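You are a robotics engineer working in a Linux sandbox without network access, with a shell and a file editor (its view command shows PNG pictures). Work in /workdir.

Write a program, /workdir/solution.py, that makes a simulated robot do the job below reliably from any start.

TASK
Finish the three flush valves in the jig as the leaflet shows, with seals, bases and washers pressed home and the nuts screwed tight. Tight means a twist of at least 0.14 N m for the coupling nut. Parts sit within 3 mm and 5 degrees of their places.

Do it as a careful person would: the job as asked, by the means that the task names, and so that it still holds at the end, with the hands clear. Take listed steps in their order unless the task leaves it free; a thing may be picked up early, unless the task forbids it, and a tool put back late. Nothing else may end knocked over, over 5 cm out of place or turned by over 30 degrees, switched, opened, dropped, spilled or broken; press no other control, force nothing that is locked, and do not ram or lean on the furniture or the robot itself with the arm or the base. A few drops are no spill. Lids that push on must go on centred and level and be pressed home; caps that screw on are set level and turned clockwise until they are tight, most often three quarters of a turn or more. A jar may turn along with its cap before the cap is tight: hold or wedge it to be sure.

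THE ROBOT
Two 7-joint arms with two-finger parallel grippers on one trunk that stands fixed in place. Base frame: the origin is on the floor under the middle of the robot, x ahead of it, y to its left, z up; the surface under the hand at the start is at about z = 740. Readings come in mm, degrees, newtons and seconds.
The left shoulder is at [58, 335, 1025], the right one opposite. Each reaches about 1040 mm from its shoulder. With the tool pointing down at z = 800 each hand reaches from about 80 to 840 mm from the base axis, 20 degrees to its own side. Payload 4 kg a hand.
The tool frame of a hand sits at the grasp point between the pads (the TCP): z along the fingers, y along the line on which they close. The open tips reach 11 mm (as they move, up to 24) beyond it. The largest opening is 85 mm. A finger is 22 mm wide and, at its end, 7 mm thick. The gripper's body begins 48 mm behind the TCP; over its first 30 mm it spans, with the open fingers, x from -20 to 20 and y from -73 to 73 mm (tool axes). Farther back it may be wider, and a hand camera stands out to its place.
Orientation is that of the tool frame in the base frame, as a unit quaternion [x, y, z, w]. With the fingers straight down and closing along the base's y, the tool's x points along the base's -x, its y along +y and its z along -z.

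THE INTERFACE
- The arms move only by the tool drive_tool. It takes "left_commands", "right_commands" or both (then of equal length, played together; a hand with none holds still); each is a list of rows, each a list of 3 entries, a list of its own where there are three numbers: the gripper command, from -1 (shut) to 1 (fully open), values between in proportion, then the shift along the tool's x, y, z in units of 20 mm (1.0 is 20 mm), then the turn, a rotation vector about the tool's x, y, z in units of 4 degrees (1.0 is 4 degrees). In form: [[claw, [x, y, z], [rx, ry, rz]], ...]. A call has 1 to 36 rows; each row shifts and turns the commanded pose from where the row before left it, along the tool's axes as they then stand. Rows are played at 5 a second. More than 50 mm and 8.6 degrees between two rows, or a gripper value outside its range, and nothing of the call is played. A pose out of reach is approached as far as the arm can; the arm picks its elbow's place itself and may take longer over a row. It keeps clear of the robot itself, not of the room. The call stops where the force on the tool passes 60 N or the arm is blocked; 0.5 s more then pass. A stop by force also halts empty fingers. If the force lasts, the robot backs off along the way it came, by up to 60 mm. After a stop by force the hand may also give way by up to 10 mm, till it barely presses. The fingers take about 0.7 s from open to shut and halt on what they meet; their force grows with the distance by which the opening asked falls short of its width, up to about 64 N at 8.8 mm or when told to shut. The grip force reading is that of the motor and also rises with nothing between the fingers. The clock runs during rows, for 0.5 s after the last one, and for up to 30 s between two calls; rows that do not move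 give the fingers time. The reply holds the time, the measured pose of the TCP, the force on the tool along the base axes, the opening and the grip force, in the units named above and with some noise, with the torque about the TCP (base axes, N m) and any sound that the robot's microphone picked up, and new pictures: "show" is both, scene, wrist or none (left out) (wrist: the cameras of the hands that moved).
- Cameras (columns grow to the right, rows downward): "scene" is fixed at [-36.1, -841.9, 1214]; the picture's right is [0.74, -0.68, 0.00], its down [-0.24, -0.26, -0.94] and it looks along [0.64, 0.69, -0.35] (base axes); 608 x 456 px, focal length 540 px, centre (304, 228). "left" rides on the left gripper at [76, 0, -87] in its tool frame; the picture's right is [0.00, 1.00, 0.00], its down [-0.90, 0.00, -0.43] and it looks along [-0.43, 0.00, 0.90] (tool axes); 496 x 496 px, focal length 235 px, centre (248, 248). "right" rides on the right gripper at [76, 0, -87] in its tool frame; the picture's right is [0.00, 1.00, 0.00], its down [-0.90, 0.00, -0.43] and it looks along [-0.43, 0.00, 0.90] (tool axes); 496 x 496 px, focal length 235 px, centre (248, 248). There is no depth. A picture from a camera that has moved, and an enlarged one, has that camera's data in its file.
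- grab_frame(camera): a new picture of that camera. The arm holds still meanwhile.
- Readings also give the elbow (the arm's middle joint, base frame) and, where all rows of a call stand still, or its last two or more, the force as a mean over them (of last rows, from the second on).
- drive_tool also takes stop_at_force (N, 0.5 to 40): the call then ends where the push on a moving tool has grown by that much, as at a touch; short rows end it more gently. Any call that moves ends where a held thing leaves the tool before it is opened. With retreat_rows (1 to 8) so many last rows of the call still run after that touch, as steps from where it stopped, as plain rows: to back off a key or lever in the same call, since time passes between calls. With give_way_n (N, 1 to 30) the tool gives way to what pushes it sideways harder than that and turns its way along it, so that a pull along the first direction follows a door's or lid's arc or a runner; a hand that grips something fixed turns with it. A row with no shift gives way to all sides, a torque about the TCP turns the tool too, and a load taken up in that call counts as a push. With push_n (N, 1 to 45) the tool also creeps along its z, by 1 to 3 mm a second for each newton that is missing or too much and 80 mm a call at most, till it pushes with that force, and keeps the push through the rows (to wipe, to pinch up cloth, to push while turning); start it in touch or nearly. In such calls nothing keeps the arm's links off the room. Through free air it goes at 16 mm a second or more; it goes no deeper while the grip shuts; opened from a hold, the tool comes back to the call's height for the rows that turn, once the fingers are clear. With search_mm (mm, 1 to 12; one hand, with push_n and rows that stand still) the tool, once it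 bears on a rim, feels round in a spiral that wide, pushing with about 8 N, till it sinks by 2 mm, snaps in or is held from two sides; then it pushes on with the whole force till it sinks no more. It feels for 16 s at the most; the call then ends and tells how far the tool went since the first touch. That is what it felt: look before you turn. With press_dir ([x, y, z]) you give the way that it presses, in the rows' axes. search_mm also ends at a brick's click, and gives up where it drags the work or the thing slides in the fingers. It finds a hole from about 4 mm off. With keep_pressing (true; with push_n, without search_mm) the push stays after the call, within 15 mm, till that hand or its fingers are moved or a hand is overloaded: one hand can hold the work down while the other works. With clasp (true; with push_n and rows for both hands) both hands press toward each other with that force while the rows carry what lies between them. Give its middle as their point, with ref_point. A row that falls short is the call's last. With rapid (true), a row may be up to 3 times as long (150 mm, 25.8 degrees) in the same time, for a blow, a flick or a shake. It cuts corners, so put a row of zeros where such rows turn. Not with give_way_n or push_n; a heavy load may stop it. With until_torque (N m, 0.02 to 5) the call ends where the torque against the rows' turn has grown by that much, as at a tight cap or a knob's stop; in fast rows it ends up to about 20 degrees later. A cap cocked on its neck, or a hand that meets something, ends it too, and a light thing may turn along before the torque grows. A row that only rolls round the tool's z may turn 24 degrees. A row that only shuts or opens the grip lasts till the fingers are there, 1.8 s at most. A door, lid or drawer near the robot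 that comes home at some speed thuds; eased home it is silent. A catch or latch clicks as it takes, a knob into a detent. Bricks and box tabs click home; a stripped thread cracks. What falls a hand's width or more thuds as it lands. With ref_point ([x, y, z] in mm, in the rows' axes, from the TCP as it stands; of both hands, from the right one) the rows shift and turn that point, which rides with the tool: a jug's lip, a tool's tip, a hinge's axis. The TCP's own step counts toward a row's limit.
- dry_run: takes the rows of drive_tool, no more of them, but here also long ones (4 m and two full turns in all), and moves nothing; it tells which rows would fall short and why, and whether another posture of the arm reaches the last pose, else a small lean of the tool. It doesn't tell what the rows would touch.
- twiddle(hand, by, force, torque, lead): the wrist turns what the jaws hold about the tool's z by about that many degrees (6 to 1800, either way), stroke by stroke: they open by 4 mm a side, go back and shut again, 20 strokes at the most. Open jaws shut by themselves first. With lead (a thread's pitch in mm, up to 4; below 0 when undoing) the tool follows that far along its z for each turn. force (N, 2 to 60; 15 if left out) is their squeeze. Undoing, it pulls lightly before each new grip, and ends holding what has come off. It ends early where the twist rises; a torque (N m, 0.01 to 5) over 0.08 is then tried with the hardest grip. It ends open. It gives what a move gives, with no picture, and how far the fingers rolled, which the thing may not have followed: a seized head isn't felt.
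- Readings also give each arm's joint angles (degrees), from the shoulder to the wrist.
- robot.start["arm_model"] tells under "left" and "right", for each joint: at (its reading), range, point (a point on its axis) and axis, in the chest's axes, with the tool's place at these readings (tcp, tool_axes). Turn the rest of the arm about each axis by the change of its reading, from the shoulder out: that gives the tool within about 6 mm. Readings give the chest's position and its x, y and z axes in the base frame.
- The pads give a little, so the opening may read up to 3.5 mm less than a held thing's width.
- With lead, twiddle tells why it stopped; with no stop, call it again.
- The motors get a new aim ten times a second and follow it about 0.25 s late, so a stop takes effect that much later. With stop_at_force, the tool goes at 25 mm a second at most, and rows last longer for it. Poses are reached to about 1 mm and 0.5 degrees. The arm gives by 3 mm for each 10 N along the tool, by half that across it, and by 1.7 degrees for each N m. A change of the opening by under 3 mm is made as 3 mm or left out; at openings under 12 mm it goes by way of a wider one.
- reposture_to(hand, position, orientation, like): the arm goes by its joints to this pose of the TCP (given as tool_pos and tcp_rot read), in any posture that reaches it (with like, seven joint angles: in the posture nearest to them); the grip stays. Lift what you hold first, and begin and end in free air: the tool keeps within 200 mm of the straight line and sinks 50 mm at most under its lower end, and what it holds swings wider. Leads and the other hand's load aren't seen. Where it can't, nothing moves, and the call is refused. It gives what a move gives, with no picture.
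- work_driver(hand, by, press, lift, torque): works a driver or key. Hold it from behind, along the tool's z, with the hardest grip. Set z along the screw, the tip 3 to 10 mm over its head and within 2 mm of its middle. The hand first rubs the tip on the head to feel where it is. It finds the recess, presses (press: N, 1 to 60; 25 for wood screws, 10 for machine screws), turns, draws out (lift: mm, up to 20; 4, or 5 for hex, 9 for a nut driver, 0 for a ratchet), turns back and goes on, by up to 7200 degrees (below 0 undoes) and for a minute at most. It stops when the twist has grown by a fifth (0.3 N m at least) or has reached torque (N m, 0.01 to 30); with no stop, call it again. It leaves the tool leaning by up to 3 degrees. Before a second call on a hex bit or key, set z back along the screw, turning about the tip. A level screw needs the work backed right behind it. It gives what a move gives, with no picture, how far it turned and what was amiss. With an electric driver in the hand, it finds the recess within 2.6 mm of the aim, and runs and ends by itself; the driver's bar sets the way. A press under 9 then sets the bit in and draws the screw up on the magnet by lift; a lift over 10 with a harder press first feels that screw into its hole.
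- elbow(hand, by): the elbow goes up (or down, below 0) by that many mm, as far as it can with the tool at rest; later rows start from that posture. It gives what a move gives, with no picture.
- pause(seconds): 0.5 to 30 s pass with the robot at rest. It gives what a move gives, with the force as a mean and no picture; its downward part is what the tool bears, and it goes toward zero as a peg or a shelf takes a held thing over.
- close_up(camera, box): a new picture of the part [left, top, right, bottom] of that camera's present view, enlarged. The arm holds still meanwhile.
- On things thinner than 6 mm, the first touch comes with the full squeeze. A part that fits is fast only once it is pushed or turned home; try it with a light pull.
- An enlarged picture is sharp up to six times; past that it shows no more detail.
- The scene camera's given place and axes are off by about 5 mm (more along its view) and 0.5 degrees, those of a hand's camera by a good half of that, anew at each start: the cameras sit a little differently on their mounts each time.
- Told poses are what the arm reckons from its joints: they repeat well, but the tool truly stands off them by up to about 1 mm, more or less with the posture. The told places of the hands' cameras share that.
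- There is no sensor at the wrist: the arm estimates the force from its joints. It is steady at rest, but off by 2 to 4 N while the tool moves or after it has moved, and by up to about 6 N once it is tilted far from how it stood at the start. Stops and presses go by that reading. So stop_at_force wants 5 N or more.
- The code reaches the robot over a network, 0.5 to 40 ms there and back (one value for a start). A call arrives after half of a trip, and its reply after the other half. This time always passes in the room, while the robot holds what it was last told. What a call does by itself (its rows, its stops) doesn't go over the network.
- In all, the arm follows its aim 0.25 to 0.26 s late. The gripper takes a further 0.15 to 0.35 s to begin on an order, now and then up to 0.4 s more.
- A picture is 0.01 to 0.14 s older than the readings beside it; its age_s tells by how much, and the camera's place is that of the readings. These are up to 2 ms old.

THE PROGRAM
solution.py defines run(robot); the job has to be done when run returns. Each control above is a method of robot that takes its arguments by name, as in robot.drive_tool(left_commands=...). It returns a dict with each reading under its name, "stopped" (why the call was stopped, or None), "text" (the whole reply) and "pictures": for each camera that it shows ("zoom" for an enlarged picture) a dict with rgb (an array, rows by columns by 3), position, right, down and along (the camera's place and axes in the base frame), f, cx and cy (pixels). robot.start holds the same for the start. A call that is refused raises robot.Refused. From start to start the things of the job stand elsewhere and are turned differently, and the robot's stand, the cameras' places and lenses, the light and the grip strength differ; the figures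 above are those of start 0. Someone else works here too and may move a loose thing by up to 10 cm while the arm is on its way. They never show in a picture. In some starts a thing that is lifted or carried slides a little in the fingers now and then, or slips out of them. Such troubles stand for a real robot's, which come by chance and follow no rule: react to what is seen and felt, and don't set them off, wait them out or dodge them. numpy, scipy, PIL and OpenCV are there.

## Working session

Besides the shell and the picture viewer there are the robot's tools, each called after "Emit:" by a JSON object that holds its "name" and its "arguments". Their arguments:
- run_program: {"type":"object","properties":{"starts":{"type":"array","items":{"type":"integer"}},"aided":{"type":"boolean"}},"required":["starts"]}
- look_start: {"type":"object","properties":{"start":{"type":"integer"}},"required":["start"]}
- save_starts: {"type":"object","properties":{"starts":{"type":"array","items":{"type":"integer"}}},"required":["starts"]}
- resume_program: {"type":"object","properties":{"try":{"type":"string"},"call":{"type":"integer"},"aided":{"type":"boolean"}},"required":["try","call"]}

Start 0 reads:
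t: 0.0
left_tool_pos: [507.1, 198.2, 1054.3]
left_tcp_rot: [0.0, 1.0, 0.001, 0.001]
left_ft_force: [0.0, 0.0, 0.0]
left_torque: [0.0, 0.0, 0.0]
left_width: 85.2
left_finger_force: 0.1
left_joint angles: [-17.8, 33.2, -61.1, 76.5, 28.8, 86.4, 139.3]
left_elbow: [272.0, 407.0, 1380.0]
right_tool_pos: [422.4, -181.6, 1112.9]
right_tcp_rot: [0.0, 1.0, 0.0, 0.0]
right_ft_force: [0.0, 0.0, 0.0]
right_torque: [0.0, 0.0, 0.0]
right_width: 85.2
right_finger_force: 0.1
right_joint angles: [-16.1, 16.9, -52.6, 81.0, 13.4, 88.5, 144.4]
right_elbow: [171.0, -369.9, 1428.9]
chest position: [0.1, -0.1, 1024.7]
chest axes: [[1.0, -0.0002, 0.0], [0.0002, 1.0, 0.0], [0.0, 0.0, 1.0]]
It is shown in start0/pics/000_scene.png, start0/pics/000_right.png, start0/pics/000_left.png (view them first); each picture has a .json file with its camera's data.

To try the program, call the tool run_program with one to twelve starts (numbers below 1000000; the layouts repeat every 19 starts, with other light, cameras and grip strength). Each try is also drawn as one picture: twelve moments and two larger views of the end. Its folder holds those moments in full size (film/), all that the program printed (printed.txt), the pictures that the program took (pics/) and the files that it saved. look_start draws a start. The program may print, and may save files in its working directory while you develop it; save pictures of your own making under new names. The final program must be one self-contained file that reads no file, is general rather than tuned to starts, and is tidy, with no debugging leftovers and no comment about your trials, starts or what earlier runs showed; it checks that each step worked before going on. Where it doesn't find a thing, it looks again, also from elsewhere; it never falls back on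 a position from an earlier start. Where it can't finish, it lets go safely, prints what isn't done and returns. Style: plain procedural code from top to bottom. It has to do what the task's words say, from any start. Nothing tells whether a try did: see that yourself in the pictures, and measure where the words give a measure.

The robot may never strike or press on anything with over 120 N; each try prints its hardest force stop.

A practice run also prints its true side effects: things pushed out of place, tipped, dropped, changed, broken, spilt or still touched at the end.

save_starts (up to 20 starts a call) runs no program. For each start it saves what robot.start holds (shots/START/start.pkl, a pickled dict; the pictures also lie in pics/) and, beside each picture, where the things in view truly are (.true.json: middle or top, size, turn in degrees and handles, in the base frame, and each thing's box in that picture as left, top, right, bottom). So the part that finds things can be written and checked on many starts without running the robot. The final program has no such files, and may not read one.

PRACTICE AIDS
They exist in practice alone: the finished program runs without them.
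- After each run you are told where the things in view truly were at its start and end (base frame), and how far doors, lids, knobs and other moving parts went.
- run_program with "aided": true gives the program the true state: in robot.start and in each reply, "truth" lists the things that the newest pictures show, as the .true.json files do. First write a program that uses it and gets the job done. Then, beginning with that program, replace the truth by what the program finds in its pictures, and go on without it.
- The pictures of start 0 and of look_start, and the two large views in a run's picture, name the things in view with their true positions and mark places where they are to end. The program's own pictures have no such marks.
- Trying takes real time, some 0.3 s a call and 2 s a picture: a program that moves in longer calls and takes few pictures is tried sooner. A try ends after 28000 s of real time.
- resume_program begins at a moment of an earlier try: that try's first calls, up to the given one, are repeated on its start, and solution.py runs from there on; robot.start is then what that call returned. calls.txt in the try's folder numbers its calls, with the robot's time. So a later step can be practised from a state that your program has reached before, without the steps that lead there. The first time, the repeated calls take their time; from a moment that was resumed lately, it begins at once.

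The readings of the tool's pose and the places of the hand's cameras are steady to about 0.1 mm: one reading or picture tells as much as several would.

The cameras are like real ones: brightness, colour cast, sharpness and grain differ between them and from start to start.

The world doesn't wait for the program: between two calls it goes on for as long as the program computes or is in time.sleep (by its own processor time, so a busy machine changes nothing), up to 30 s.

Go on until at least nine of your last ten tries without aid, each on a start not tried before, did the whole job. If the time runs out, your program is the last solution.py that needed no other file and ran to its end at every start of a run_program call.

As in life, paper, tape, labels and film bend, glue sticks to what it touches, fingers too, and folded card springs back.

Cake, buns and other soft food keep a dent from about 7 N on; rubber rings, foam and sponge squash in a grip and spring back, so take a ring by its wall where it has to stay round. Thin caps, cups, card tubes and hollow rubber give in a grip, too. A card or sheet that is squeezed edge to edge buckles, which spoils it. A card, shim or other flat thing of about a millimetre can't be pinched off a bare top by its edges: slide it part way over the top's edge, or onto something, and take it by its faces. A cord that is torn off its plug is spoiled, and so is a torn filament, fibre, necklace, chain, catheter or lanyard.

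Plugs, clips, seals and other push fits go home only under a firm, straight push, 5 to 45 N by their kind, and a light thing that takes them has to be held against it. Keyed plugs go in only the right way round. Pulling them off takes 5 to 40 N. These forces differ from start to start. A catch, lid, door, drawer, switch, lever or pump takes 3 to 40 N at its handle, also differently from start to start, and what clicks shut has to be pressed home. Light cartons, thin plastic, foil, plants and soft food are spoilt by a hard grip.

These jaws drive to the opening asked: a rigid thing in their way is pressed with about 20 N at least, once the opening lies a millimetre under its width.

```bash
cd /workdir; ls -laR . | head -50; cat start0/pics/*.json; nproc; free -g
```

```text
.:
total 16
drwxr-xr-x  4 agent agent 4096 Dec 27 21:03 .
drwxr-xr-x 22 root  root  4096 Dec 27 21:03 ..
drwxr-xr-x  2 agent agent 4096 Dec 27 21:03 pics
drwxr-xr-x  3 agent agent 4096 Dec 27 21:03 start0

./pics:
total 8
drwxr-xr-x 2 agent agent 4096 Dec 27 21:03 .
drwxr-xr-x 4 agent agent 4096 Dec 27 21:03 ..

./start0:
total 12
drwxr-xr-x 3 agent agent 4096 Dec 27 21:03 .
drwxr-xr-x 4 agent agent 4096 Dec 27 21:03 ..
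drwxr-xr-x 2 agent agent 4096 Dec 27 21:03 pics

./start0/pics:
total 988
drwxr-xr-x 2 agent agent   4096 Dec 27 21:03 .
drwxr-xr-x 3 agent agent   4096 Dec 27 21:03 ..
-rw-r--r-- 1 agent agent    192 Jan  1  1970 000_left.json
-rw-r--r-- 1 agent agent 305497 Jan  1  1970 000_left.png
-rw-r--r-- 1 agent agent    192 Jan  1  1970 000_right.json
-rw-r--r-- 1 agent agent 319000 Jan  1  1970 000_right.png
-rw-r--r-- 1 agent agent    196 Jan  1  1970 000_scene.json
-rw-r--r-- 1 agent agent 360611 Jan  1  1970 000_scene.png
{"position": [431.0, 197.6, 1141.4], "right": [0.0002, 1.0, -0.0003], "down": [0.9009, -0.0, 0.4339], "along": [0.4339, -0.0003, -0.9009], "f": 235.2, "cx": 248.0, "cy": 248.0, "age_s": 0.035}{"position": [345.2, -181.7, 1199.0], "right": [0.0004, 1.0, -0.0011], "down": [0.9021, 0.0, 0.4314], "along": [0.4314, -0.0011, -0.9021], "f": 235.2, "cx": 248.0, "cy": 248.0, "age_s": 0.033}{"position": [-36.1, -841.9, 1214.0], "right": [0.7352, -0.6779, 0.0], "down": [-0.2363, -0.2563, -0.9373], "along": [0.6354, 0.689, -0.3486], "f": 539.9, "cx": 304.0, "cy": 228.0, "age_s": 0.029}2
               total        used        free      shared  buff/cache   available
Mem:               3           0           3           0           0           3
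Swap:              0           0           0
```

View /workdir/start0/pics/000_scene.png

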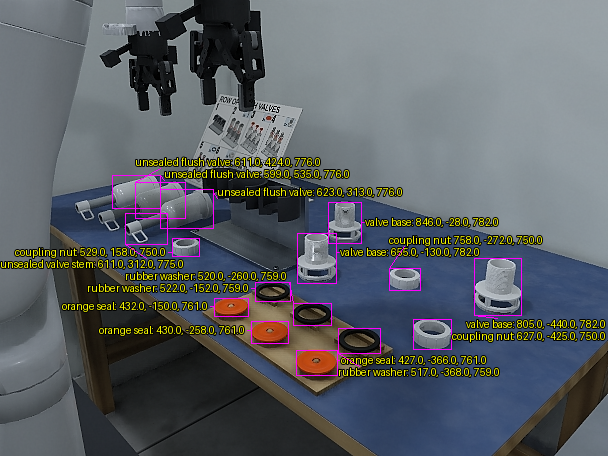

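View /workdir/start0/pics/000_right.png

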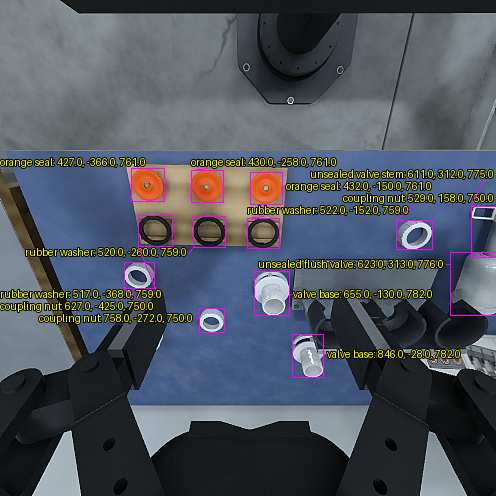

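View /workdir/start0/pics/000_left.png

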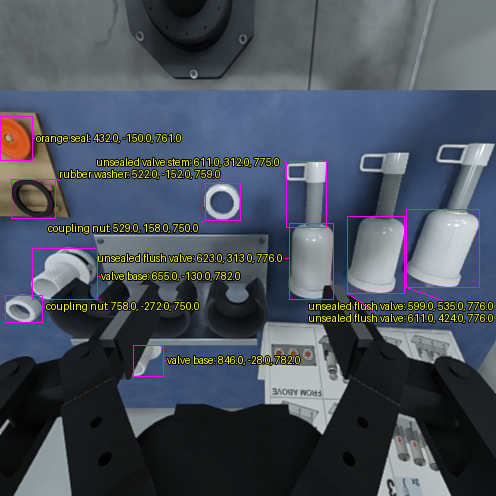

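Emit:
{"name": "save_starts", "arguments": {"starts": [0,1,2,3,4,5,6,7,8,9,10,11,12,13,14,15,16,17,18]}}

```text
shots/0: start.pkl, pics/000_scene.true.json, pics/000_right.true.json, pics/000_left.true.json
shots/1: start.pkl, pics/000_scene.true.json, pics/000_right.true.json, pics/000_left.true.json
shots/2: start.pkl, pics/000_scene.true.json, pics/000_right.true.json, pics/000_left.true.json
shots/3: start.pkl, pics/000_scene.true.json, pics/000_right.true.json, pics/000_left.true.json
shots/4: start.pkl, pics/000_scene.true.json, pics/000_right.true.json, pics/000_left.true.json
shots/5: start.pkl, pics/000_scene.true.json, pics/000_right.true.json, pics/000_left.true.json
shots/6: start.pkl, pics/000_scene.true.json, pics/000_right.true.json, pics/000_left.true.json
shots/7: start.pkl, pics/000_scene.true.json, pics/000_right.true.json, pics/000_left.true.json
shots/8: start.pkl, pics/000_scene.true.json, pics/000_right.true.json, pics/000_left.true.json
shots/9: start.pkl, pics/000_scene.true.json, pics/000_right.true.json, pics/000_left.true.json
shots/10: start.pkl, pics/000_scene.true.json, pics/000_right.true.json, pics/000_left.true.json
shots/11: start.pkl, pics/000_scene.true.json, pics/000_right.true.json, pics/000_left.true.json
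shots/12: start.pkl, pics/000_scene.true.json, pics/000_right.true.json, pics/000_left.true.json
shots/13: start.pkl, pics/000_scene.true.json, pics/000_right.true.json, pics/000_left.true.json
shots/14: start.pkl, pics/000_scene.true.json, pics/000_right.true.json, pics/000_left.true.json
shots/15: start.pkl, pics/000_scene.true.json, pics/000_right.true.json, pics/000_left.true.json
shots/16: start.pkl, pics/000_scene.true.json, pics/000_right.true.json, pics/000_left.true.json
shots/17: start.pkl, pics/000_scene.true.json, pics/000_right.true.json, pics/000_left.true.json
shots/18: start.pkl, pics/000_scene.true.json, pics/000_right.true.json, pics/000_left.true.json
```

Emit:
{"name": "look_start", "arguments": {"start": 1}}

```text
t: 0.0
left_tool_pos: [428.7, 166.1, 1108.3]
left_tcp_rot: [0.0, 1.0, 0.0, 0.0]
left_ft_force: [0.0, 0.0, 0.0]
left_torque: [0.0, 0.0, 0.0]
left_width: 85.1
left_finger_force: 0.0
left_joint angles: [0.5, 14.8, -31.4, 80.2, 7.6, 87.2, 148.6]
left_elbow: [164.0, 334.9, 1432.0]
right_tool_pos: [390.6, -241.5, 1118.6]
right_tcp_rot: [0.001, 1.0, 0.0, 0.0]
right_ft_force: [0.0, 0.0, 0.0]
right_torque: [0.0, 0.0, 0.0]
right_width: 85.1
right_finger_force: 0.1
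right_joint angles: [-47.1, 20.8, -86.4, 87.6, 20.8, 91.0, 141.2]
right_elbow: [149.0, -443.1, 1419.9]
chest position: [0.1, 0.1, 1024.6]
chest axes: [[1.0, -0.0002, 0.0], [0.0002, 1.0, 0.0], [0.0, 0.0, 1.0]]
pictures: runs/002_start1/pics/000_scene.png, runs/002_start1/pics/000_right.png, runs/002_start1/pics/000_left.png
```

```bash
cd /workdir; ls -R shots/0; cat shots/0/pics/000_scene.true.json; echo; cat shots/0/pics/000_left.true.json; python3 -c "
import pickle
s=pickle.load(open('shots/0/start.pkl','rb'))
for k,v in s.items():
    if k!='pictures': print(k,repr(v))
print({k:list(v.keys()) for k,v in s['pictures'].items()})
"; python3 -V; python3 -c "import cv2,scipy,numpy;print(cv2.__version__,scipy.__version__,numpy.__version__)"; pip list 2>/dev/null
```

```text
shots/0:
pics
start.pkl

shots/0/pics:
000_left.json
000_left.png
000_left.true.json
000_right.json
000_right.png
000_right.true.json
000_scene.json
000_scene.png
000_scene.true.json
{"time_s": 0.0, "things": [{"name": "unsealed flush valve", "centre": [599.0, 535.0, 776.0], "size": [78.0, 78.0, 118.0], "yaw": -91.0, "tilt": 86, "foot_top_z": [719.0, 833.0], "box": [112, 175, 160, 208]}, {"name": "unsealed flush valve", "centre": [611.0, 424.0, 776.0], "size": [78.0, 78.0, 118.0], "yaw": -88.0, "tilt": 86, "foot_top_z": [719.0, 833.0], "box": [135, 182, 185, 218]}, {"name": "unsealed flush valve", "centre": [623.0, 313.0, 776.0], "size": [78.0, 78.0, 118.0], "yaw": -85.0, "tilt": 86, "foot_top_z": [719.0, 833.0], "box": [160, 189, 213, 228]}, {"name": "orange seal", "centre": [432.0, -150.0, 761.0], "size": [58.0, 58.0, 4.0], "yaw": -91.0, "tilt": 0, "foot_top_z": [759.0, 762.0], "box": [214, 298, 248, 316]}, {"name": "valve base", "centre": [846.0, -28.0, 782.0], "size": [78.0, 78.0, 83.0], "yaw": 122.0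, "tilt": 0, "foot_top_z": [740.0, 823.0], "box": [328, 202, 361, 243]}, {"name": "rubber washer", "centre": [522.0, -152.0, 759.0], "size": [64.0, 64.0, 6.0], "yaw": -91.0, "tilt": 0, "foot_top_z": [756.0, 762.0], "box": [255, 282, 290, 301]}, {"name": "coupling nut", "centre": [529.0, 158.0, 750.0], "size": [58.0, 58.0, 20.0], "yaw": 70.0, "tilt": 0, "foot_top_z": [740.0, 760.0], "box": [172, 238, 199, 256]}, {"name": "orange seal", "centre": [430.0, -258.0, 761.0], "size": [58.0, 58.0, 4.0], "yaw": -91.0, "tilt": 0, "foot_top_z": [759.0, 762.0], "box": [251, 321, 288, 343]}, {"name": "valve base", "centre": [655.0, -130.0, 782.0], "size": [78.0, 78.0, 83.0], "yaw": 51.0, "tilt": 0, "foot_top_z": [740.0, 823.0], "box": [297, 233, 336, 283]}, {"name": "rubber washer", "centre": [520.0, -260.0, 759.0], "size": [64.0, 64.0, 6.0], "yaw": -91.0, "tilt": 0, "foot_top_z": [756.0, 762.0], "box": [293, 303, 331, 325]}, {"name": "coupling nut", "centre": [758.0, -272.0, 750.0], "size": [58.0, 58.0, 20.0], "yaw": -45.0, "tilt": 0, "foot_top_z": [740.0, 760.0], "box": [389, 268, 420, 290]}, {"name": "orange seal", "centre": [427.0, -366.0, 761.0], "size": [58.0, 58.0, 4.0], "yaw": -91.0, "tilt": 0, "foot_top_z": [759.0, 762.0], "box": [296, 350, 337, 375]}, {"name": "valve base", "centre": [805.0, -440.0, 782.0], "size": [78.0, 78.0, 83.0], "yaw": -133.0, "tilt": 0, "foot_top_z": [740.0, 823.0], "box": [474, 258, 521, 315]}, {"name": "rubber washer", "centre": [517.0, -368.0, 759.0], "size": [64.0, 64.0, 6.0], "yaw": -91.0, "tilt": 0, "foot_top_z": [756.0, 762.0], "box": [338, 328, 380, 353]}, {"name": "coupling nut", "centre": [627.0, -425.0, 750.0], "size": [58.0, 58.0, 20.0], "yaw": -103.0, "tilt": 0, "foot_top_z": [740.0, 760.0], "box": [413, 319, 451, 349]}, {"name": "unsealed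 valve stem", "centre": [611.0, 312.0, 775.0], "moves": "slides", "axis": [1.0, 0.05, 0.06], "now": -0.0, "shut_open": [0.0, -32.0], "box": [125, 213, 167, 244]}]}
{"time_s": 0.0, "things": [{"name": "unsealed flush valve", "centre": [599.0, 535.0, 776.0], "size": [78.0, 78.0, 118.0], "yaw": -91.0, "tilt": 86, "foot_top_z": [719.0, 833.0], "box": [406, 209, 479, 287]}, {"name": "unsealed flush valve", "centre": [611.0, 424.0, 776.0], "size": [78.0, 78.0, 118.0], "yaw": -88.0, "tilt": 86, "foot_top_z": [719.0, 833.0], "box": [347, 216, 404, 293]}, {"name": "unsealed flush valve", "centre": [623.0, 313.0, 776.0], "size": [78.0, 78.0, 118.0], "yaw": -85.0, "tilt": 86, "foot_top_z": [719.0, 833.0], "box": [289, 223, 333, 299]}, {"name": "orange seal", "centre": [432.0, -150.0, 761.0], "size": [58.0, 58.0, 4.0], "yaw": -91.0, "tilt": 0, "foot_top_z": [759.0, 762.0], "box": [0, 116, 32, 160]}, {"name": "valve base", "centre": [846.0, -28.0, 782.0], "size": [78.0, 78.0, 83.0], "yaw": 122.0, "tilt": 0, "foot_top_z": [740.0, 823.0], "box": [133, 345, 163, 376]}, {"name": "rubber washer", "centre": [522.0, -152.0, 759.0], "size": [64.0, 64.0, 6.0], "yaw": -91.0, "tilt": 0, "foot_top_z": [756.0, 762.0], "box": [11, 179, 55, 218]}, {"name": "coupling nut", "centre": [529.0, 158.0, 750.0], "size": [58.0, 58.0, 20.0], "yaw": 70.0, "tilt": 0, "foot_top_z": [740.0, 760.0], "box": [205, 183, 240, 220]}, {"name": "orange seal", "centre": [430.0, -258.0, 761.0], "size": [58.0, 58.0, 4.0], "yaw": -91.0, "tilt": 0, "foot_top_z": [759.0, 762.0]}, {"name": "valve base", "centre": [655.0, -130.0, 782.0], "size": [78.0, 78.0, 83.0], "yaw": 51.0, "tilt": 0, "foot_top_z": [740.0, 823.0], "box": [32, 248, 97, 299]}, {"name": "rubber washer", "centre": [520.0, -260.0, 759.0], "size": [64.0, 64.0, 6.0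], "yaw": -91.0, "tilt": 0, "foot_top_z": [756.0, 762.0]}, {"name": "coupling nut", "centre": [758.0, -272.0, 750.0], "size": [58.0, 58.0, 20.0], "yaw": -45.0, "tilt": 0, "foot_top_z": [740.0, 760.0], "box": [5, 295, 42, 322]}, {"name": "orange seal", "centre": [427.0, -366.0, 761.0], "size": [58.0, 58.0, 4.0], "yaw": -91.0, "tilt": 0, "foot_top_z": [759.0, 762.0]}, {"name": "valve base", "centre": [805.0, -440.0, 782.0], "size": [78.0, 78.0, 83.0], "yaw": -133.0, "tilt": 0, "foot_top_z": [740.0, 823.0]}, {"name": "rubber washer", "centre": [517.0, -368.0, 759.0], "size": [64.0, 64.0, 6.0], "yaw": -91.0, "tilt": 0, "foot_top_z": [756.0, 762.0]}, {"name": "coupling nut", "centre": [627.0, -425.0, 750.0], "size": [58.0, 58.0, 20.0], "yaw": -103.0, "tilt": 0, "foot_top_z": [740.0, 760.0]}, {"name": "unsealed valve stem", "centre": [611.0, 312.0, 775.0], "moves": "slides", "axis": [1.0, 0.05, 0.06], "now": -0.0, "shut_open": [0.0, -32.0], "box": [286, 161, 326, 227]}]}stopped None
text 't: 0.0\nleft_tool_pos: [507.1, 198.2, 1054.3]\nleft_tcp_rot: [0.0, 1.0, 0.001, 0.001]\nleft_ft_force: [0.0, 0.0, 0.0]\nleft_torque: [0.0, 0.0, 0.0]\nleft_width: 85.2\nleft_finger_force: 0.1\nleft_joint angles: [-17.8, 33.2, -61.1, 76.5, 28.8, 86.4, 139.3]\nleft_elbow: [272.0, 407.0, 1380.0]\nright_tool_pos: [422.4, -181.6, 1112.9]\nright_tcp_rot: [0.0, 1.0, 0.0, 0.0]\nright_ft_force: [0.0, 0.0, 0.0]\nright_torque: [0.0, 0.0, 0.0]\nright_width: 85.2\nright_finger_force: 0.1\nright_joint angles: [-16.1, 16.9, -52.6, 81.0, 13.4, 88.5, 144.4]\nright_elbow: [171.0, -369.9, 1428.9]\nchest position: [0.1, -0.1, 1024.7]\nchest axes: [[1.0, -0.0002, 0.0], [0.0002, 1.0, 0.0], [0.0, 0.0, 1.0]]'
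t 0.0
left_tool_pos [507.1, 198.2, 1054.3]
left_tcp_rot [0.0, 1.0, 0.001, 0.001]
left_ft_force [0.0, 0.0, 0.0]
left_torque [0.0, 0.0, 0.0]
left_width 85.2
left_finger_force 0.1
left_joint angles [-17.8, 33.2, -61.1, 76.5, 28.8, 86.4, 139.3]
left_elbow [272.0, 407.0, 1380.0]
right_tool_pos [422.4, -181.6, 1112.9]
right_tcp_rot [0.0, 1.0, 0.0, 0.0]
right_ft_force [0.0, 0.0, 0.0]
right_torque [0.0, 0.0, 0.0]
right_width 85.2
right_finger_force 0.1
right_joint angles [-16.1, 16.9, -52.6, 81.0, 13.4, 88.5, 144.4]
right_elbow [171.0, -369.9, 1428.9]
chest position [0.1, -0.1, 1024.7]
chest axes [[1.0, -0.0002, 0.0], [0.0002, 1.0, 0.0], [0.0, 0.0, 1.0]]
arm_model {'left': {'at': [-17.77, 33.16, -61.06, 76.47, 28.8, 86.42, 139.3], 'range': [[-175.0, 175.0], [-126.0, 126.0], [-175.0, 175.0], [2.0, 145.0], [-175.0, 175.0], [-117.0, 117.0], [-175.0, 175.0]], 'point': [[60.0, 330.0, -128.4], [58.4, 335.1, 0.0], [166.0, 376.3, 176.1], [272.1, 407.0, 355.3], [426.3, 267.0, 345.5], [506.3, 197.9, 339.0], [506.6, 198.0, 171.6]], 'axis': [[0.0, 0.0, -1.0], [-0.3052, 0.9523, 0.0], [0.5208, 0.1669, 0.8372], [0.55, 0.6844, -0.4786], [0.7566, -0.651, -0.0615], [0.6523, 0.7579, 0.0025], [0.0024, 0.0012, -1.0]], 'slides': [False, False, False, False, False, False, False], 'tcp': [506.9, 198.1, 29.5], 'tool_axes': [[-1.0, 0.0002, -0.0024], [0.0002, 1.0, 0.0012], [0.0024, 0.0012, -1.0]]}, 'right': {'at': [-16.05, 16.92, -52.58, 81.03, 13.35, 88.54, 144.35], 'range': [[-175.0, 175.0], [-126.0, 126.0], [-175.0, 175.0], [2.0, 145.0], [-175.0, 175.0], [-117.0, 117.0], [-175.0, 175.0]], 'point': [[60.0, -330.0, -128.4], [58.5, -335.2, 0.0], [115.6, -358.2, 201.3], [170.9, -370.1, 404.0], [336.6, -243.6, 400.2], [422.6, -181.8, 397.5], [422.5, -181.6, 230.0]], 'axis': [[0.0, 0.0, 1.0], [0.2765, 0.961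, 0.0], [-0.2797, 0.0805, -0.9567], [-0.5621, 0.7941, 0.2312], [-0.8124, -0.5825, 0.0255], [-0.5827, 0.8127, 0.0003], [0.0001, -0.0002, 1.0]], 'slides': [False, False, False, False, False, False, False], 'tcp': [422.4, -181.6, 88.0], 'tool_axes': [[-1.0, 0.0001, 0.0001], [0.0001, 1.0, 0.0002], [-0.0001, 0.0002, -1.0]]}}
{'scene': ['position', 'right', 'down', 'along', 'f', 'cx', 'cy', 'age_s', 'rgb'], 'right': ['position', 'right', 'down', 'along', 'f', 'cx', 'cy', 'age_s', 'rgb'], 'left': ['position', 'right', 'down', 'along', 'f', 'cx', 'cy', 'age_s', 'rgb']}
Python 3.13.15
4.12.0 1.16.1 2.3.5
```

View /workdir/runs/002_start1/pics/000_scene.png

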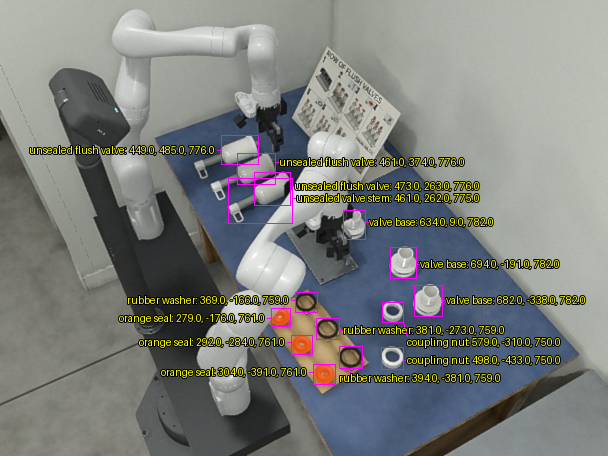

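```bash
cd /workdir; mkdir -p tmp; python3 -c "
import pickle,numpy as np
from PIL import Image
for cam in ['scene','left','right']:
    ims=[pickle.load(open(f'shots/{i}/start.pkl','rb'))['pictures'][cam]['rgb'] for i in range(19)]
    ims.append(np.zeros_like(ims[0]))
    print(cam,[i.shape for i in ims][:19])
    for k,(a,b) in enumerate([(0,12),(12,20)]):
        s=ims[a:b]
        rows=[np.hstack(s[j:j+4]) for j in range(0,len(s),4)]
        Image.fromarray(np.vstack(rows)).save(f'tmp/m_{cam}{k}.png')
"
python3 - <<'E'
import json,pickle
for i in range(19):
    s=pickle.load(open(f'/workdir/shots/{i}/start.pkl','rb'))
    seen={}
    for c in ['scene','left','right']:
        for t in json.load(open(f'/workdir/shots/{i}/pics/000_{c}.true.json'))['things']:
            seen[(t['name'],tuple(t['centre']))]=t
    print(i,s['left_tool_pos'],s['right_tool_pos'],s['chest position'],[round(s['pictures'][c]['f']) for c in ['scene','left','right']],s['pictures']['scene']['position'])
    for n in sorted(set(k[0] for k in seen)):
        print('   ',n,[(k[1],seen[k].get('yaw'),seen[k].get('tilt')) for k in seen if k[0]==n], set(tuple(seen[k].get('size',[])) for k in seen if k[0]==n))
E
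```

```text
scene [(456, 608, 3), (456, 608, 3), (456, 608, 3), (456, 608, 3), (456, 608, 3), (456, 608, 3), (456, 608, 3), (456, 608, 3), (456, 608, 3), (456, 608, 3), (456, 608, 3), (456, 608, 3), (456, 608, 3), (456, 608, 3), (456, 608, 3), (456, 608, 3), (456, 608, 3), (456, 608, 3), (456, 608, 3)]
left [(496, 496, 3), (496, 496, 3), (496, 496, 3), (496, 496, 3), (496, 496, 3), (496, 496, 3), (496, 496, 3), (496, 496, 3), (496, 496, 3), (496, 496, 3), (496, 496, 3), (496, 496, 3), (496, 496, 3), (496, 496, 3), (496, 496, 3), (496, 496, 3), (496, 496, 3), (496, 496, 3), (496, 496, 3)]
right [(496, 496, 3), (496, 496, 3), (496, 496, 3), (496, 496, 3), (496, 496, 3), (496, 496, 3), (496, 496, 3), (496, 496, 3), (496, 496, 3), (496, 496, 3), (496, 496, 3), (496, 496, 3), (496, 496, 3), (496, 496, 3), (496, 496, 3), (496, 496, 3), (496, 496, 3), (496, 496, 3), (496, 496, 3)]
0 [507.1, 198.2, 1054.3] [422.4, -181.6, 1112.9] [0.1, -0.1, 1024.7] [540, 235, 235] [ -36.1 -841.9 1214. ]
    coupling nut [((529.0, 158.0, 750.0), 70.0, 0), ((758.0, -272.0, 750.0), -45.0, 0), ((627.0, -425.0, 750.0), -103.0, 0)] {(58.0, 58.0, 20.0)}
    orange seal [((432.0, -150.0, 761.0), -91.0, 0), ((430.0, -258.0, 761.0), -91.0, 0), ((427.0, -366.0, 761.0), -91.0, 0)] {(58.0, 58.0, 4.0)}
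    rubber washer [((522.0, -152.0, 759.0), -91.0, 0), ((520.0, -260.0, 759.0), -91.0, 0), ((517.0, -368.0, 759.0), -91.0, 0)] {(64.0, 64.0, 6.0)}
    unsealed flush valve [((599.0, 535.0, 776.0), -91.0, 86), ((611.0, 424.0, 776.0), -88.0, 86), ((623.0, 313.0, 776.0), -85.0, 86)] {(78.0, 78.0, 118.0)}
    unsealed valve stem [((611.0, 312.0, 775.0), None, None)] {()}
    valve base [((846.0, -28.0, 782.0), 122.0, 0), ((655.0, -130.0, 782.0), 51.0, 0), ((805.0, -440.0, 782.0), -133.0, 0)] {(78.0, 78.0, 83.0)}
1 [428.7, 166.1, 1108.3] [390.6, -241.5, 1118.6] [0.1, 0.1, 1024.6] [626, 235, 235] [ -100.9 -1022.2  2334.5]
    coupling nut [((289.0, -40.0, 750.0), 162.0, 0), ((579.0, -310.0, 750.0), -123.0, 0), ((498.0, -433.0, 750.0), -76.0, 0)] {(58.0, 58.0, 20.0)}
    orange seal [((279.0, -176.0, 761.0), -83.0, 0), ((292.0, -284.0, 761.0), -83.0, 0), ((304.0, -391.0, 761.0), -83.0, 0)] {(58.0, 58.0, 4.0)}
    rubber washer [((369.0, -166.0, 759.0), -83.0, 0), ((381.0, -273.0, 759.0), -83.0, 0), ((394.0, -381.0, 759.0), -83.0, 0)] {(64.0, 64.0, 6.0)}
    unsealed flush valve [((449.0, 485.0, 776.0), -91.0, 86), ((461.0, 374.0, 776.0), -88.0, 86), ((473.0, 263.0, 776.0), -85.0, 86)] {(78.0, 78.0, 118.0)}
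    unsealed valve stem [((461.0, 262.0, 775.0), None, None)] {()}
    valve base [((634.0, 9.0, 782.0), -26.0, 0), ((682.0, -338.0, 782.0), 102.0, 0), ((694.0, -191.0, 782.0), 158.0, 0)] {(78.0, 78.0, 83.0)}
2 [453.7, 75.3, 1097.8] [413.5, -201.4, 1114.8] [-0.1, 0.1, 1024.6] [626, 235, 235] [ -517.  -1046.1  2025.5]
    coupling nut [((464.0, -61.0, 750.0), -73.0, 0), ((587.0, -240.0, 750.0), 35.0, 0), ((530.0, -527.0, 750.0), 65.0, 0)] {(58.0, 58.0, 20.0)}
    orange seal [((397.0, -168.0, 761.0), -92.0, 0), ((392.0, -276.0, 761.0), -92.0, 0), ((388.0, -384.0, 761.0), -92.0, 0)] {(58.0, 58.0, 4.0)}
    rubber washer [((486.0, -172.0, 759.0), -92.0, 0), ((482.0, -280.0, 759.0), -92.0, 0), ((477.0, -388.0, 759.0), -92.0, 0)] {(64.0, 64.0, 6.0)}
    seal board [((437.0, -278.0, 752.0), -92.0, 0)] {(294.0, 160.0, 24.0)}
    unsealed flush valve [((549.0, 485.0, 776.0), -91.0, 86), ((561.0, 374.0, 776.0), -88.0, 86), ((573.0, 263.0, 776.0), -85.0, 86)] {(78.0, 78.0, 118.0)}
    valve base [((799.0, -305.0, 782.0), 17.0, 0), ((861.0, -89.0, 782.0), -179.0, 0), ((693.0, -483.0, 782.0), 68.0, 0)] {(78.0, 78.0, 83.0)}
3 [368.6, 75.1, 1151.0] [484.7, -245.9, 1068.1] [-0.0, 0.1, 1024.9] [626, 235, 235] [-629.3 -880.1 2122.3]
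    coupling nut [((324.0, -16.0, 750.0), 51.0, 0), ((509.0, -203.0, 750.0), 75.0, 0), ((535.0, -400.0, 750.0), 104.0, 0)] {(58.0, 58.0, 20.0)}
    orange seal [((296.0, -160.0, 761.0), -93.0, 0), ((291.0, -268.0, 761.0), -93.0, 0), ((285.0, -376.0, 761.0), -93.0, 0)] {(58.0, 58.0, 4.0)}
    rubber washer [((386.0, -165.0, 759.0), -93.0, 0), ((381.0, -272.0, 759.0), -93.0, 0), ((375.0, -380.0, 759.0), -93.0, 0)] {(64.0, 64.0, 6.0)}
    seal board [((336.0, -270.0, 752.0), -93.0, 0)] {(294.0, 160.0, 24.0)}
    unsealed flush valve [((449.0, 485.0, 776.0), -91.0, 86), ((461.0, 374.0, 776.0), -88.0, 86), ((473.0, 263.0, 776.0), -85.0, 86)] {(78.0, 78.0, 118.0)}
    valve base [((620.0, -61.0, 782.0), 29.0, 0), ((620.0, -222.0, 782.0), 22.0, 0), ((662.0, -362.0, 782.0), -34.0, 0)] {(78.0, 78.0, 83.0)}
4 [365.8, 87.9, 1141.7] [459.2, -291.6, 1058.3] [-0.0, -0.1, 1024.7] [563, 235, 235] [ 168.6 -906.3 1969.1]
    coupling nut [((472.0, -74.0, 750.0), -34.0, 0), ((562.0, -300.0, 750.0), -66.0, 0), ((686.0, -359.0, 750.0), -137.0, 0)] {(58.0, 58.0, 20.0)}
    orange seal [((374.0, -183.0, 761.0), -88.0, 0), ((378.0, -291.0, 761.0), -88.0, 0), ((382.0, -399.0, 761.0), -88.0, 0)] {(58.0, 58.0, 4.0)}
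    rubber washer [((464.0, -180.0, 759.0), -88.0, 0), ((468.0, -288.0, 759.0), -88.0, 0), ((472.0, -396.0, 759.0), -88.0, 0)] {(64.0, 64.0, 6.0)}
    seal board [((423.0, -289.0, 752.0), -88.0, 0)] {(294.0, 160.0, 24.0)}
    unsealed flush valve [((549.0, 535.0, 776.0), -91.0, 86), ((561.0, 424.0, 776.0), -88.0, 86), ((573.0, 313.0, 776.0), -85.0, 86)] {(78.0, 78.0, 118.0)}
    valve base [((814.0, 46.0, 782.0), -87.0, 0), ((689.0, -178.0, 782.0), -104.0, 0), ((528.0, -498.0, 782.0), 88.0, 0)] {(78.0, 78.0, 83.0)}
5 [543.1, 21.8, 1078.2] [440.0, -319.0, 1123.4] [0.1, -0.0, 1024.9] [442, 235, 235] [ 156.1  607.1 1887.7]
    coupling nut [((378.0, -98.0, 750.0), -163.0, 0), ((700.0, -220.0, 750.0), -22.0, 0), ((591.0, -310.0, 750.0), 20.0, 0)] {(58.0, 58.0, 20.0)}
    orange seal [((348.0, -258.0, 761.0), -102.0, 0), ((324.0, -364.0, 761.0), -102.0, 0), ((301.0, -469.0, 761.0), -102.0, 0)] {(58.0, 58.0, 4.0)}
    rubber washer [((436.0, -278.0, 759.0), -102.0, 0), ((412.0, -383.0, 759.0), -102.0, 0), ((389.0, -489.0, 759.0), -102.0, 0)] {(64.0, 64.0, 6.0)}
    seal board [((368.0, -374.0, 752.0), -102.0, 0)] {(294.0, 160.0, 24.0)}
    unsealed flush valve [((449.0, 485.0, 776.0), -91.0, 86), ((461.0, 374.0, 776.0), -88.0, 86), ((473.0, 263.0, 776.0), -85.0, 86)] {(78.0, 78.0, 118.0)}
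    valve base [((700.0, -365.0, 782.0), -56.0, 0), ((687.0, -12.0, 782.0), -60.0, 0), ((624.0, -548.0, 782.0), -39.0, 0)] {(78.0, 78.0, 83.0)}
6 [426.8, 171.1, 1085.7] [415.4, -197.4, 1110.2] [-0.1, -0.1, 1024.9] [626, 235, 235] [-110.6  710.5 2077.5]
    coupling nut [((440.0, 118.0, 750.0), 30.0, 0), ((600.0, -104.0, 750.0), 82.0, 0), ((447.0, -437.0, 750.0), -133.0, 0)] {(58.0, 58.0, 20.0)}
    orange seal [((350.0, -102.0, 761.0), -90.0, 0), ((350.0, -210.0, 761.0), -90.0, 0), ((350.0, -318.0, 761.0), -90.0, 0)] {(58.0, 58.0, 4.0)}
    rubber washer [((440.0, -102.0, 759.0), -90.0, 0), ((440.0, -210.0, 759.0), -90.0, 0), ((440.0, -318.0, 759.0), -90.0, 0)] {(64.0, 64.0, 6.0)}
    seal board [((395.0, -210.0, 752.0), -90.0, 0)] {(294.0, 160.0, 24.0)}
    unsealed flush valve [((499.0, 585.0, 776.0), -91.0, 86), ((511.0, 474.0, 776.0), -88.0, 86), ((523.0, 363.0, 776.0), -85.0, 86)] {(78.0, 78.0, 118.0)}
    valve base [((719.0, 92.0, 782.0), 177.0, 0), ((587.0, -227.0, 782.0), -79.0, 0), ((550.0, -364.0, 782.0), -101.0, 0)] {(78.0, 78.0, 83.0)}
7 [456.8, 49.9, 1150.1] [435.5, -326.6, 1048.8] [-0.2, -0.0, 1024.7] [440, 235, 235] [ 298.9 -708.5 1710.8]
    coupling nut [((534.0, -399.0, 750.0), 87.0, 0), ((396.0, -108.0, 750.0), 18.0, 0), ((544.0, -522.0, 750.0), -58.0, 0)] {(58.0, 58.0, 20.0)}
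    orange seal [((358.0, -233.0, 761.0), -90.0, 0), ((358.0, -341.0, 761.0), -90.0, 0), ((357.0, -449.0, 761.0), -90.0, 0)] {(58.0, 58.0, 4.0)}
    rubber washer [((448.0, -233.0, 759.0), -90.0, 0), ((448.0, -341.0, 759.0), -90.0, 0), ((447.0, -449.0, 759.0), -90.0, 0)] {(64.0, 64.0, 6.0)}
    seal board [((403.0, -341.0, 752.0), -90.0, 0)] {(294.0, 160.0, 24.0)}
    unsealed flush valve [((499.0, 435.0, 776.0), -91.0, 86), ((511.0, 324.0, 776.0), -88.0, 86), ((523.0, 213.0, 776.0), -85.0, 86)] {(78.0, 78.0, 118.0)}
    valve base [((711.0, -163.0, 782.0), -8.0, 0), ((759.0, -292.0, 782.0), 55.0, 0), ((689.0, -436.0, 782.0), 165.0, 0)] {(78.0, 78.0, 83.0)}
8 [428.8, 165.2, 1085.7] [446.2, -310.3, 1079.3] [0.1, -0.0, 1024.6] [626, 235, 235] [-1668.  -1995.3  1675.6]
    coupling nut [((629.0, -260.0, 750.0), 163.0, 0), ((776.0, -578.0, 750.0), -153.0, 0)] {(58.0, 58.0, 20.0)}
    orange seal [((380.0, -160.0, 761.0), -86.0, 0), ((388.0, -268.0, 761.0), -86.0, 0), ((396.0, -376.0, 761.0), -86.0, 0)] {(58.0, 58.0, 4.0)}
    rubber washer [((470.0, -153.0, 759.0), -86.0, 0), ((478.0, -261.0, 759.0), -86.0, 0), ((486.0, -369.0, 759.0), -86.0, 0)] {(64.0, 64.0, 6.0)}
    seal board [((433.0, -265.0, 752.0), -86.0, 0)] {(294.0, 160.0, 24.0)}
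    unsealed flush valve [((549.0, 435.0, 776.0), -91.0, 86), ((561.0, 324.0, 776.0), -88.0, 86), ((573.0, 213.0, 776.0), -85.0, 86)] {(78.0, 78.0, 118.0)}
    unsealed valve stem [((561.0, 212.0, 775.0), None, None)] {()}
    valve base [((775.0, -181.0, 782.0), 157.0, 0), ((727.0, -312.0, 782.0), -15.0, 0), ((768.0, -438.0, 782.0), -86.0, 0)] {(78.0, 78.0, 83.0)}
9 [415.3, 196.6, 1104.3] [425.7, -171.8, 1091.7] [0.1, 0.1, 1024.9] [488, 235, 235] [ 161.   706.3 1782.6]
    coupling nut [((379.0, 10.0, 750.0), -27.0, 0), ((544.0, -94.0, 750.0), -63.0, 0), ((747.0, -252.0, 750.0), 6.0, 0)] {(58.0, 58.0, 20.0)}
    orange seal [((287.0, -132.0, 761.0), -88.0, 0), ((291.0, -240.0, 761.0), -88.0, 0), ((295.0, -347.0, 761.0), -88.0, 0)] {(58.0, 58.0, 4.0)}
    rubber washer [((377.0, -128.0, 759.0), -88.0, 0), ((381.0, -236.0, 759.0), -88.0, 0), ((384.0, -344.0, 759.0), -88.0, 0)] {(64.0, 64.0, 6.0)}
    seal board [((336.0, -238.0, 752.0), -88.0, 0)] {(294.0, 160.0, 24.0)}
    unsealed flush valve [((449.0, 585.0, 776.0), -91.0, 86), ((461.0, 474.0, 776.0), -88.0, 86), ((473.0, 363.0, 776.0), -85.0, 86)] {(78.0, 78.0, 118.0)}
    valve base [((656.0, 59.0, 782.0), -107.0, 0), ((661.0, -149.0, 782.0), 125.0, 0), ((523.0, -331.0, 782.0), -22.0, 0)] {(78.0, 78.0, 83.0)}
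10 [437.0, 141.1, 1053.8] [471.1, -271.9, 1062.3] [0.2, -0.1, 1024.8] [626, 235, 235] [-938.2 -726.3 1883.1]
    coupling nut [((382.0, -21.0, 750.0), 62.0, 0), ((781.0, -362.0, 750.0), 53.0, 0), ((626.0, -188.0, 750.0), -113.0, 0)] {(58.0, 58.0, 20.0)}
    orange seal [((296.0, -207.0, 761.0), -92.0, 0), ((292.0, -315.0, 761.0), -92.0, 0), ((288.0, -423.0, 761.0), -92.0, 0)] {(58.0, 58.0, 4.0)}
    rubber washer [((386.0, -211.0, 759.0), -92.0, 0), ((382.0, -319.0, 759.0), -92.0, 0), ((378.0, -426.0, 759.0), -92.0, 0)] {(64.0, 64.0, 6.0)}
    unsealed flush valve [((449.0, 485.0, 776.0), -91.0, 86), ((461.0, 374.0, 776.0), -88.0, 86), ((473.0, 263.0, 776.0), -85.0, 86)] {(78.0, 78.0, 118.0)}
    unsealed valve stem [((461.0, 262.0, 775.0), None, None)] {()}
    valve base [((687.0, -24.0, 782.0), -68.0, 0), ((526.0, -255.0, 782.0), -79.0, 0), ((547.0, -432.0, 782.0), -65.0, 0)] {(78.0, 78.0, 83.0)}
11 [540.7, 51.6, 1072.7] [417.9, -467.1, 1150.2] [-0.1, -0.0, 1024.8] [273, 235, 235] [  19.4   -9.  1494.7]
    coupling nut [((424.0, -10.0, 750.0), 156.0, 0), ((538.0, -368.0, 750.0), -105.0, 0), ((539.0, -550.0, 750.0), -76.0, 0)] {(58.0, 58.0, 20.0)}
    orange seal [((344.0, -349.0, 761.0), -87.0, 0), ((349.0, -456.0, 761.0), -87.0, 0), ((354.0, -564.0, 761.0), -87.0, 0)] {(58.0, 58.0, 4.0)}
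    rubber washer [((434.0, -345.0, 759.0), -87.0, 0), ((439.0, -452.0, 759.0), -87.0, 0), ((444.0, -560.0, 759.0), -87.0, 0)] {(64.0, 64.0, 6.0)}
    unsealed flush valve [((499.0, 385.0, 776.0), -91.0, 86), ((511.0, 274.0, 776.0), -88.0, 86), ((523.0, 163.0, 776.0), -85.0, 86)] {(78.0, 78.0, 118.0)}
    unsealed valve stem [((511.0, 162.0, 775.0), None, None)] {()}
    valve base [((745.0, -212.0, 782.0), 14.0, 0), ((672.0, -435.0, 782.0), -57.0, 0), ((669.0, -598.0, 782.0), -93.0, 0)] {(78.0, 78.0, 83.0)}
12 [458.7, -28.6, 1147.5] [438.6, -448.0, 1128.1] [-0.2, -0.0, 1024.8] [412, 235, 235] [  22.8  514.2 1764.2]
    coupling nut [((327.0, -607.0, 750.0), 22.0, 0), ((562.0, -347.0, 750.0), -88.0, 0), ((591.0, -438.0, 750.0), 57.0, 0)] {(58.0, 58.0, 20.0)}
    orange seal [((292.0, -246.0, 761.0), -87.0, 0), ((299.0, -354.0, 761.0), -87.0, 0), ((305.0, -462.0, 761.0), -87.0, 0)] {(58.0, 58.0, 4.0)}
    rubber washer [((382.0, -241.0, 759.0), -87.0, 0), ((389.0, -349.0, 759.0), -87.0, 0), ((395.0, -457.0, 759.0), -87.0, 0)] {(64.0, 64.0, 6.0)}
    seal board [((344.0, -352.0, 752.0), -87.0, 0)] {(294.0, 160.0, 24.0)}
    unsealed flush valve [((449.0, 435.0, 776.0), -91.0, 86), ((461.0, 324.0, 776.0), -88.0, 86), ((473.0, 213.0, 776.0), -85.0, 86)] {(78.0, 78.0, 118.0)}
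    valve base [((373.0, -50.0, 782.0), -180.0, 0), ((698.0, -83.0, 782.0), 51.0, 0), ((688.0, -219.0, 782.0), -128.0, 0)] {(78.0, 78.0, 83.0)}
13 [450.3, 91.1, 1114.7] [469.4, -274.3, 1081.7] [0.0, 0.1, 1024.8] [626, 235, 235] [  85.5  305.  2257.1]
    coupling nut [((773.0, 20.0, 750.0), -81.0, 0), ((612.0, -352.0, 750.0), -85.0, 0), ((602.0, -487.0, 750.0), 104.0, 0)] {(58.0, 58.0, 20.0)}
    orange seal [((389.0, -222.0, 761.0), -89.0, 0), ((391.0, -330.0, 761.0), -89.0, 0), ((393.0, -438.0, 761.0), -89.0, 0)] {(58.0, 58.0, 4.0)}
    rubber washer [((479.0, -220.0, 759.0), -89.0, 0), ((481.0, -328.0, 759.0), -89.0, 0), ((483.0, -436.0, 759.0), -89.0, 0)] {(64.0, 64.0, 6.0)}
    seal board [((436.0, -329.0, 752.0), -89.0, 0)] {(294.0, 160.0, 24.0)}
    unsealed flush valve [((549.0, 485.0, 776.0), -91.0, 86), ((561.0, 374.0, 776.0), -88.0, 86), ((573.0, 263.0, 776.0), -85.0, 86)] {(78.0, 78.0, 118.0)}
    valve base [((598.0, -215.0, 782.0), -87.0, 0), ((420.0, -68.0, 782.0), 65.0, 0), ((720.0, -392.0, 782.0), 138.0, 0)] {(78.0, 78.0, 83.0)}
14 [458.8, 29.8, 1157.4] [460.6, -499.8, 1073.6] [0.0, 0.1, 1024.8] [470, 235, 235] [  70.5 -889.4 1574.5]
    coupling nut [((346.0, -32.0, 750.0), -65.0, 0), ((518.0, -332.0, 750.0), -58.0, 0), ((533.0, -637.0, 750.0), -174.0, 0)] {(58.0, 58.0, 20.0)}
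    orange seal [((302.0, -329.0, 761.0), -93.0, 0), ((296.0, -437.0, 761.0), -93.0, 0), ((290.0, -545.0, 761.0), -93.0, 0)] {(58.0, 58.0, 4.0)}
    rubber washer [((392.0, -334.0, 759.0), -93.0, 0), ((386.0, -442.0, 759.0), -93.0, 0), ((380.0, -550.0, 759.0), -93.0, 0)] {(64.0, 64.0, 6.0)}
    seal board [((341.0, -440.0, 752.0), -93.0, 0)] {(294.0, 160.0, 24.0)}
    unsealed flush valve [((449.0, 385.0, 776.0), -91.0, 86), ((461.0, 274.0, 776.0), -88.0, 86), ((473.0, 163.0, 776.0), -85.0, 86)] {(78.0, 78.0, 118.0)}
    valve base [((325.0, -153.0, 782.0), 0.0, 0), ((557.0, -490.0, 782.0), -172.0, 0), ((799.0, -480.0, 782.0), -103.0, 0)] {(78.0, 78.0, 83.0)}
15 [454.8, 68.4, 1076.4] [454.4, -298.5, 1067.7] [0.1, 0.1, 1024.7] [501, 235, 235] [ 239.   638.7 1785.9]
    coupling nut [((636.0, -222.0, 750.0), 10.0, 0), ((946.0, -437.0, 750.0), 42.0, 0), ((672.0, -447.0, 750.0), -65.0, 0)] {(58.0, 58.0, 20.0)}
    orange seal [((445.0, -188.0, 761.0), -88.0, 0), ((450.0, -296.0, 761.0), -88.0, 0), ((454.0, -404.0, 761.0), -88.0, 0)] {(58.0, 58.0, 4.0)}
    rubber washer [((535.0, -185.0, 759.0), -88.0, 0), ((540.0, -293.0, 759.0), -88.0, 0), ((544.0, -401.0, 759.0), -88.0, 0)] {(64.0, 64.0, 6.0)}
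    seal board [((495.0, -295.0, 752.0), -88.0, 0)] {(294.0, 160.0, 24.0)}
    unsealed flush valve [((599.0, 485.0, 776.0), -91.0, 86), ((611.0, 374.0, 776.0), -88.0, 86), ((623.0, 263.0, 776.0), -85.0, 86)] {(78.0, 78.0, 118.0)}
    valve base [((815.0, -34.0, 782.0), -149.0, 0), ((649.0, -338.0, 782.0), 13.0, 0), ((467.0, -536.0, 782.0), 88.0, 0)] {(78.0, 78.0, 83.0)}
16 [455.8, 57.7, 1151.1] [446.6, -310.6, 1109.1] [0.1, 0.0, 1024.8] [612, 235, 235] [  501.7 -1237.8  1732.1]
    coupling nut [((457.0, -69.0, 750.0), -179.0, 0), ((553.0, 29.0, 750.0), -22.0, 0), ((720.0, -400.0, 750.0), -114.0, 0)] {(58.0, 58.0, 20.0)}
    orange seal [((434.0, -217.0, 761.0), -89.0, 0), ((436.0, -325.0, 761.0), -89.0, 0), ((438.0, -433.0, 761.0), -89.0, 0)] {(58.0, 58.0, 4.0)}
    rubber washer [((524.0, -215.0, 759.0), -89.0, 0), ((526.0, -323.0, 759.0), -89.0, 0), ((528.0, -431.0, 759.0), -89.0, 0)] {(64.0, 64.0, 6.0)}
    seal board [((481.0, -324.0, 752.0), -89.0, 0)] {(294.0, 160.0, 24.0)}
    unsealed flush valve [((599.0, 485.0, 776.0), -91.0, 86), ((611.0, 374.0, 776.0), -88.0, 86), ((623.0, 263.0, 776.0), -85.0, 86)] {(78.0, 78.0, 118.0)}
    valve base [((685.0, -253.0, 782.0), 117.0, 0), ((820.0, -273.0, 782.0), 102.0, 0), ((739.0, -542.0, 782.0), -141.0, 0)] {(78.0, 78.0, 83.0)}
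17 [439.3, 135.7, 1099.4] [400.3, -227.6, 1117.7] [0.0, 0.0, 1024.9] [533, 235, 235] [  -2.7  560.  1819.6]
    coupling nut [((564.0, -207.0, 750.0), 37.0, 0), ((411.0, -35.0, 750.0), 174.0, 0), ((803.0, -470.0, 750.0), 99.0, 0)] {(58.0, 58.0, 20.0)}
    orange seal [((340.0, -226.0, 761.0), -92.0, 0), ((336.0, -334.0, 761.0), -92.0, 0), ((332.0, -442.0, 761.0), -92.0, 0)] {(58.0, 58.0, 4.0)}
    rubber washer [((430.0, -229.0, 759.0), -92.0, 0), ((426.0, -337.0, 759.0), -92.0, 0), ((422.0, -445.0, 759.0), -92.0, 0)] {(64.0, 64.0, 6.0)}
    unsealed flush valve [((499.0, 485.0, 776.0), -91.0, 86), ((511.0, 374.0, 776.0), -88.0, 86), ((523.0, 263.0, 776.0), -85.0, 86)] {(78.0, 78.0, 118.0)}
    unsealed valve stem [((511.0, 262.0, 775.0), None, None)] {()}
    valve base [((733.0, -143.0, 782.0), -108.0, 0), ((761.0, -334.0, 782.0), -163.0, 0), ((602.0, -342.0, 782.0), 80.0, 0)] {(78.0, 78.0, 83.0)}
18 [431.2, 159.2, 1139.8] [408.8, -210.0, 1099.7] [-0.1, -0.1, 1024.8] [626, 235, 235] [-451.   777.7 2314.2]
    coupling nut [((719.0, -16.0, 750.0), -47.0, 0), ((682.0, -164.0, 750.0), 20.0, 0), ((467.0, -520.0, 750.0), 92.0, 0)] {(58.0, 58.0, 20.0)}
    orange seal [((334.0, -172.0, 761.0), -91.0, 0), ((332.0, -280.0, 761.0), -91.0, 0), ((330.0, -388.0, 761.0), -91.0, 0)] {(58.0, 58.0, 4.0)}
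    rubber washer [((424.0, -174.0, 759.0), -91.0, 0), ((422.0, -282.0, 759.0), -91.0, 0), ((420.0, -390.0, 759.0), -91.0, 0)] {(64.0, 64.0, 6.0)}
    seal board [((377.0, -281.0, 752.0), -91.0, 0)] {(294.0, 160.0, 24.0)}
    unsealed flush valve [((499.0, 485.0, 776.0), -91.0, 86), ((511.0, 374.0, 776.0), -88.0, 86), ((523.0, 263.0, 776.0), -85.0, 86)] {(78.0, 78.0, 118.0)}
    valve base [((787.0, -239.0, 782.0), -108.0, 0), ((600.0, -309.0, 782.0), -71.0, 0), ((735.0, -371.0, 782.0), -134.0, 0)] {(78.0, 78.0, 83.0)}
```

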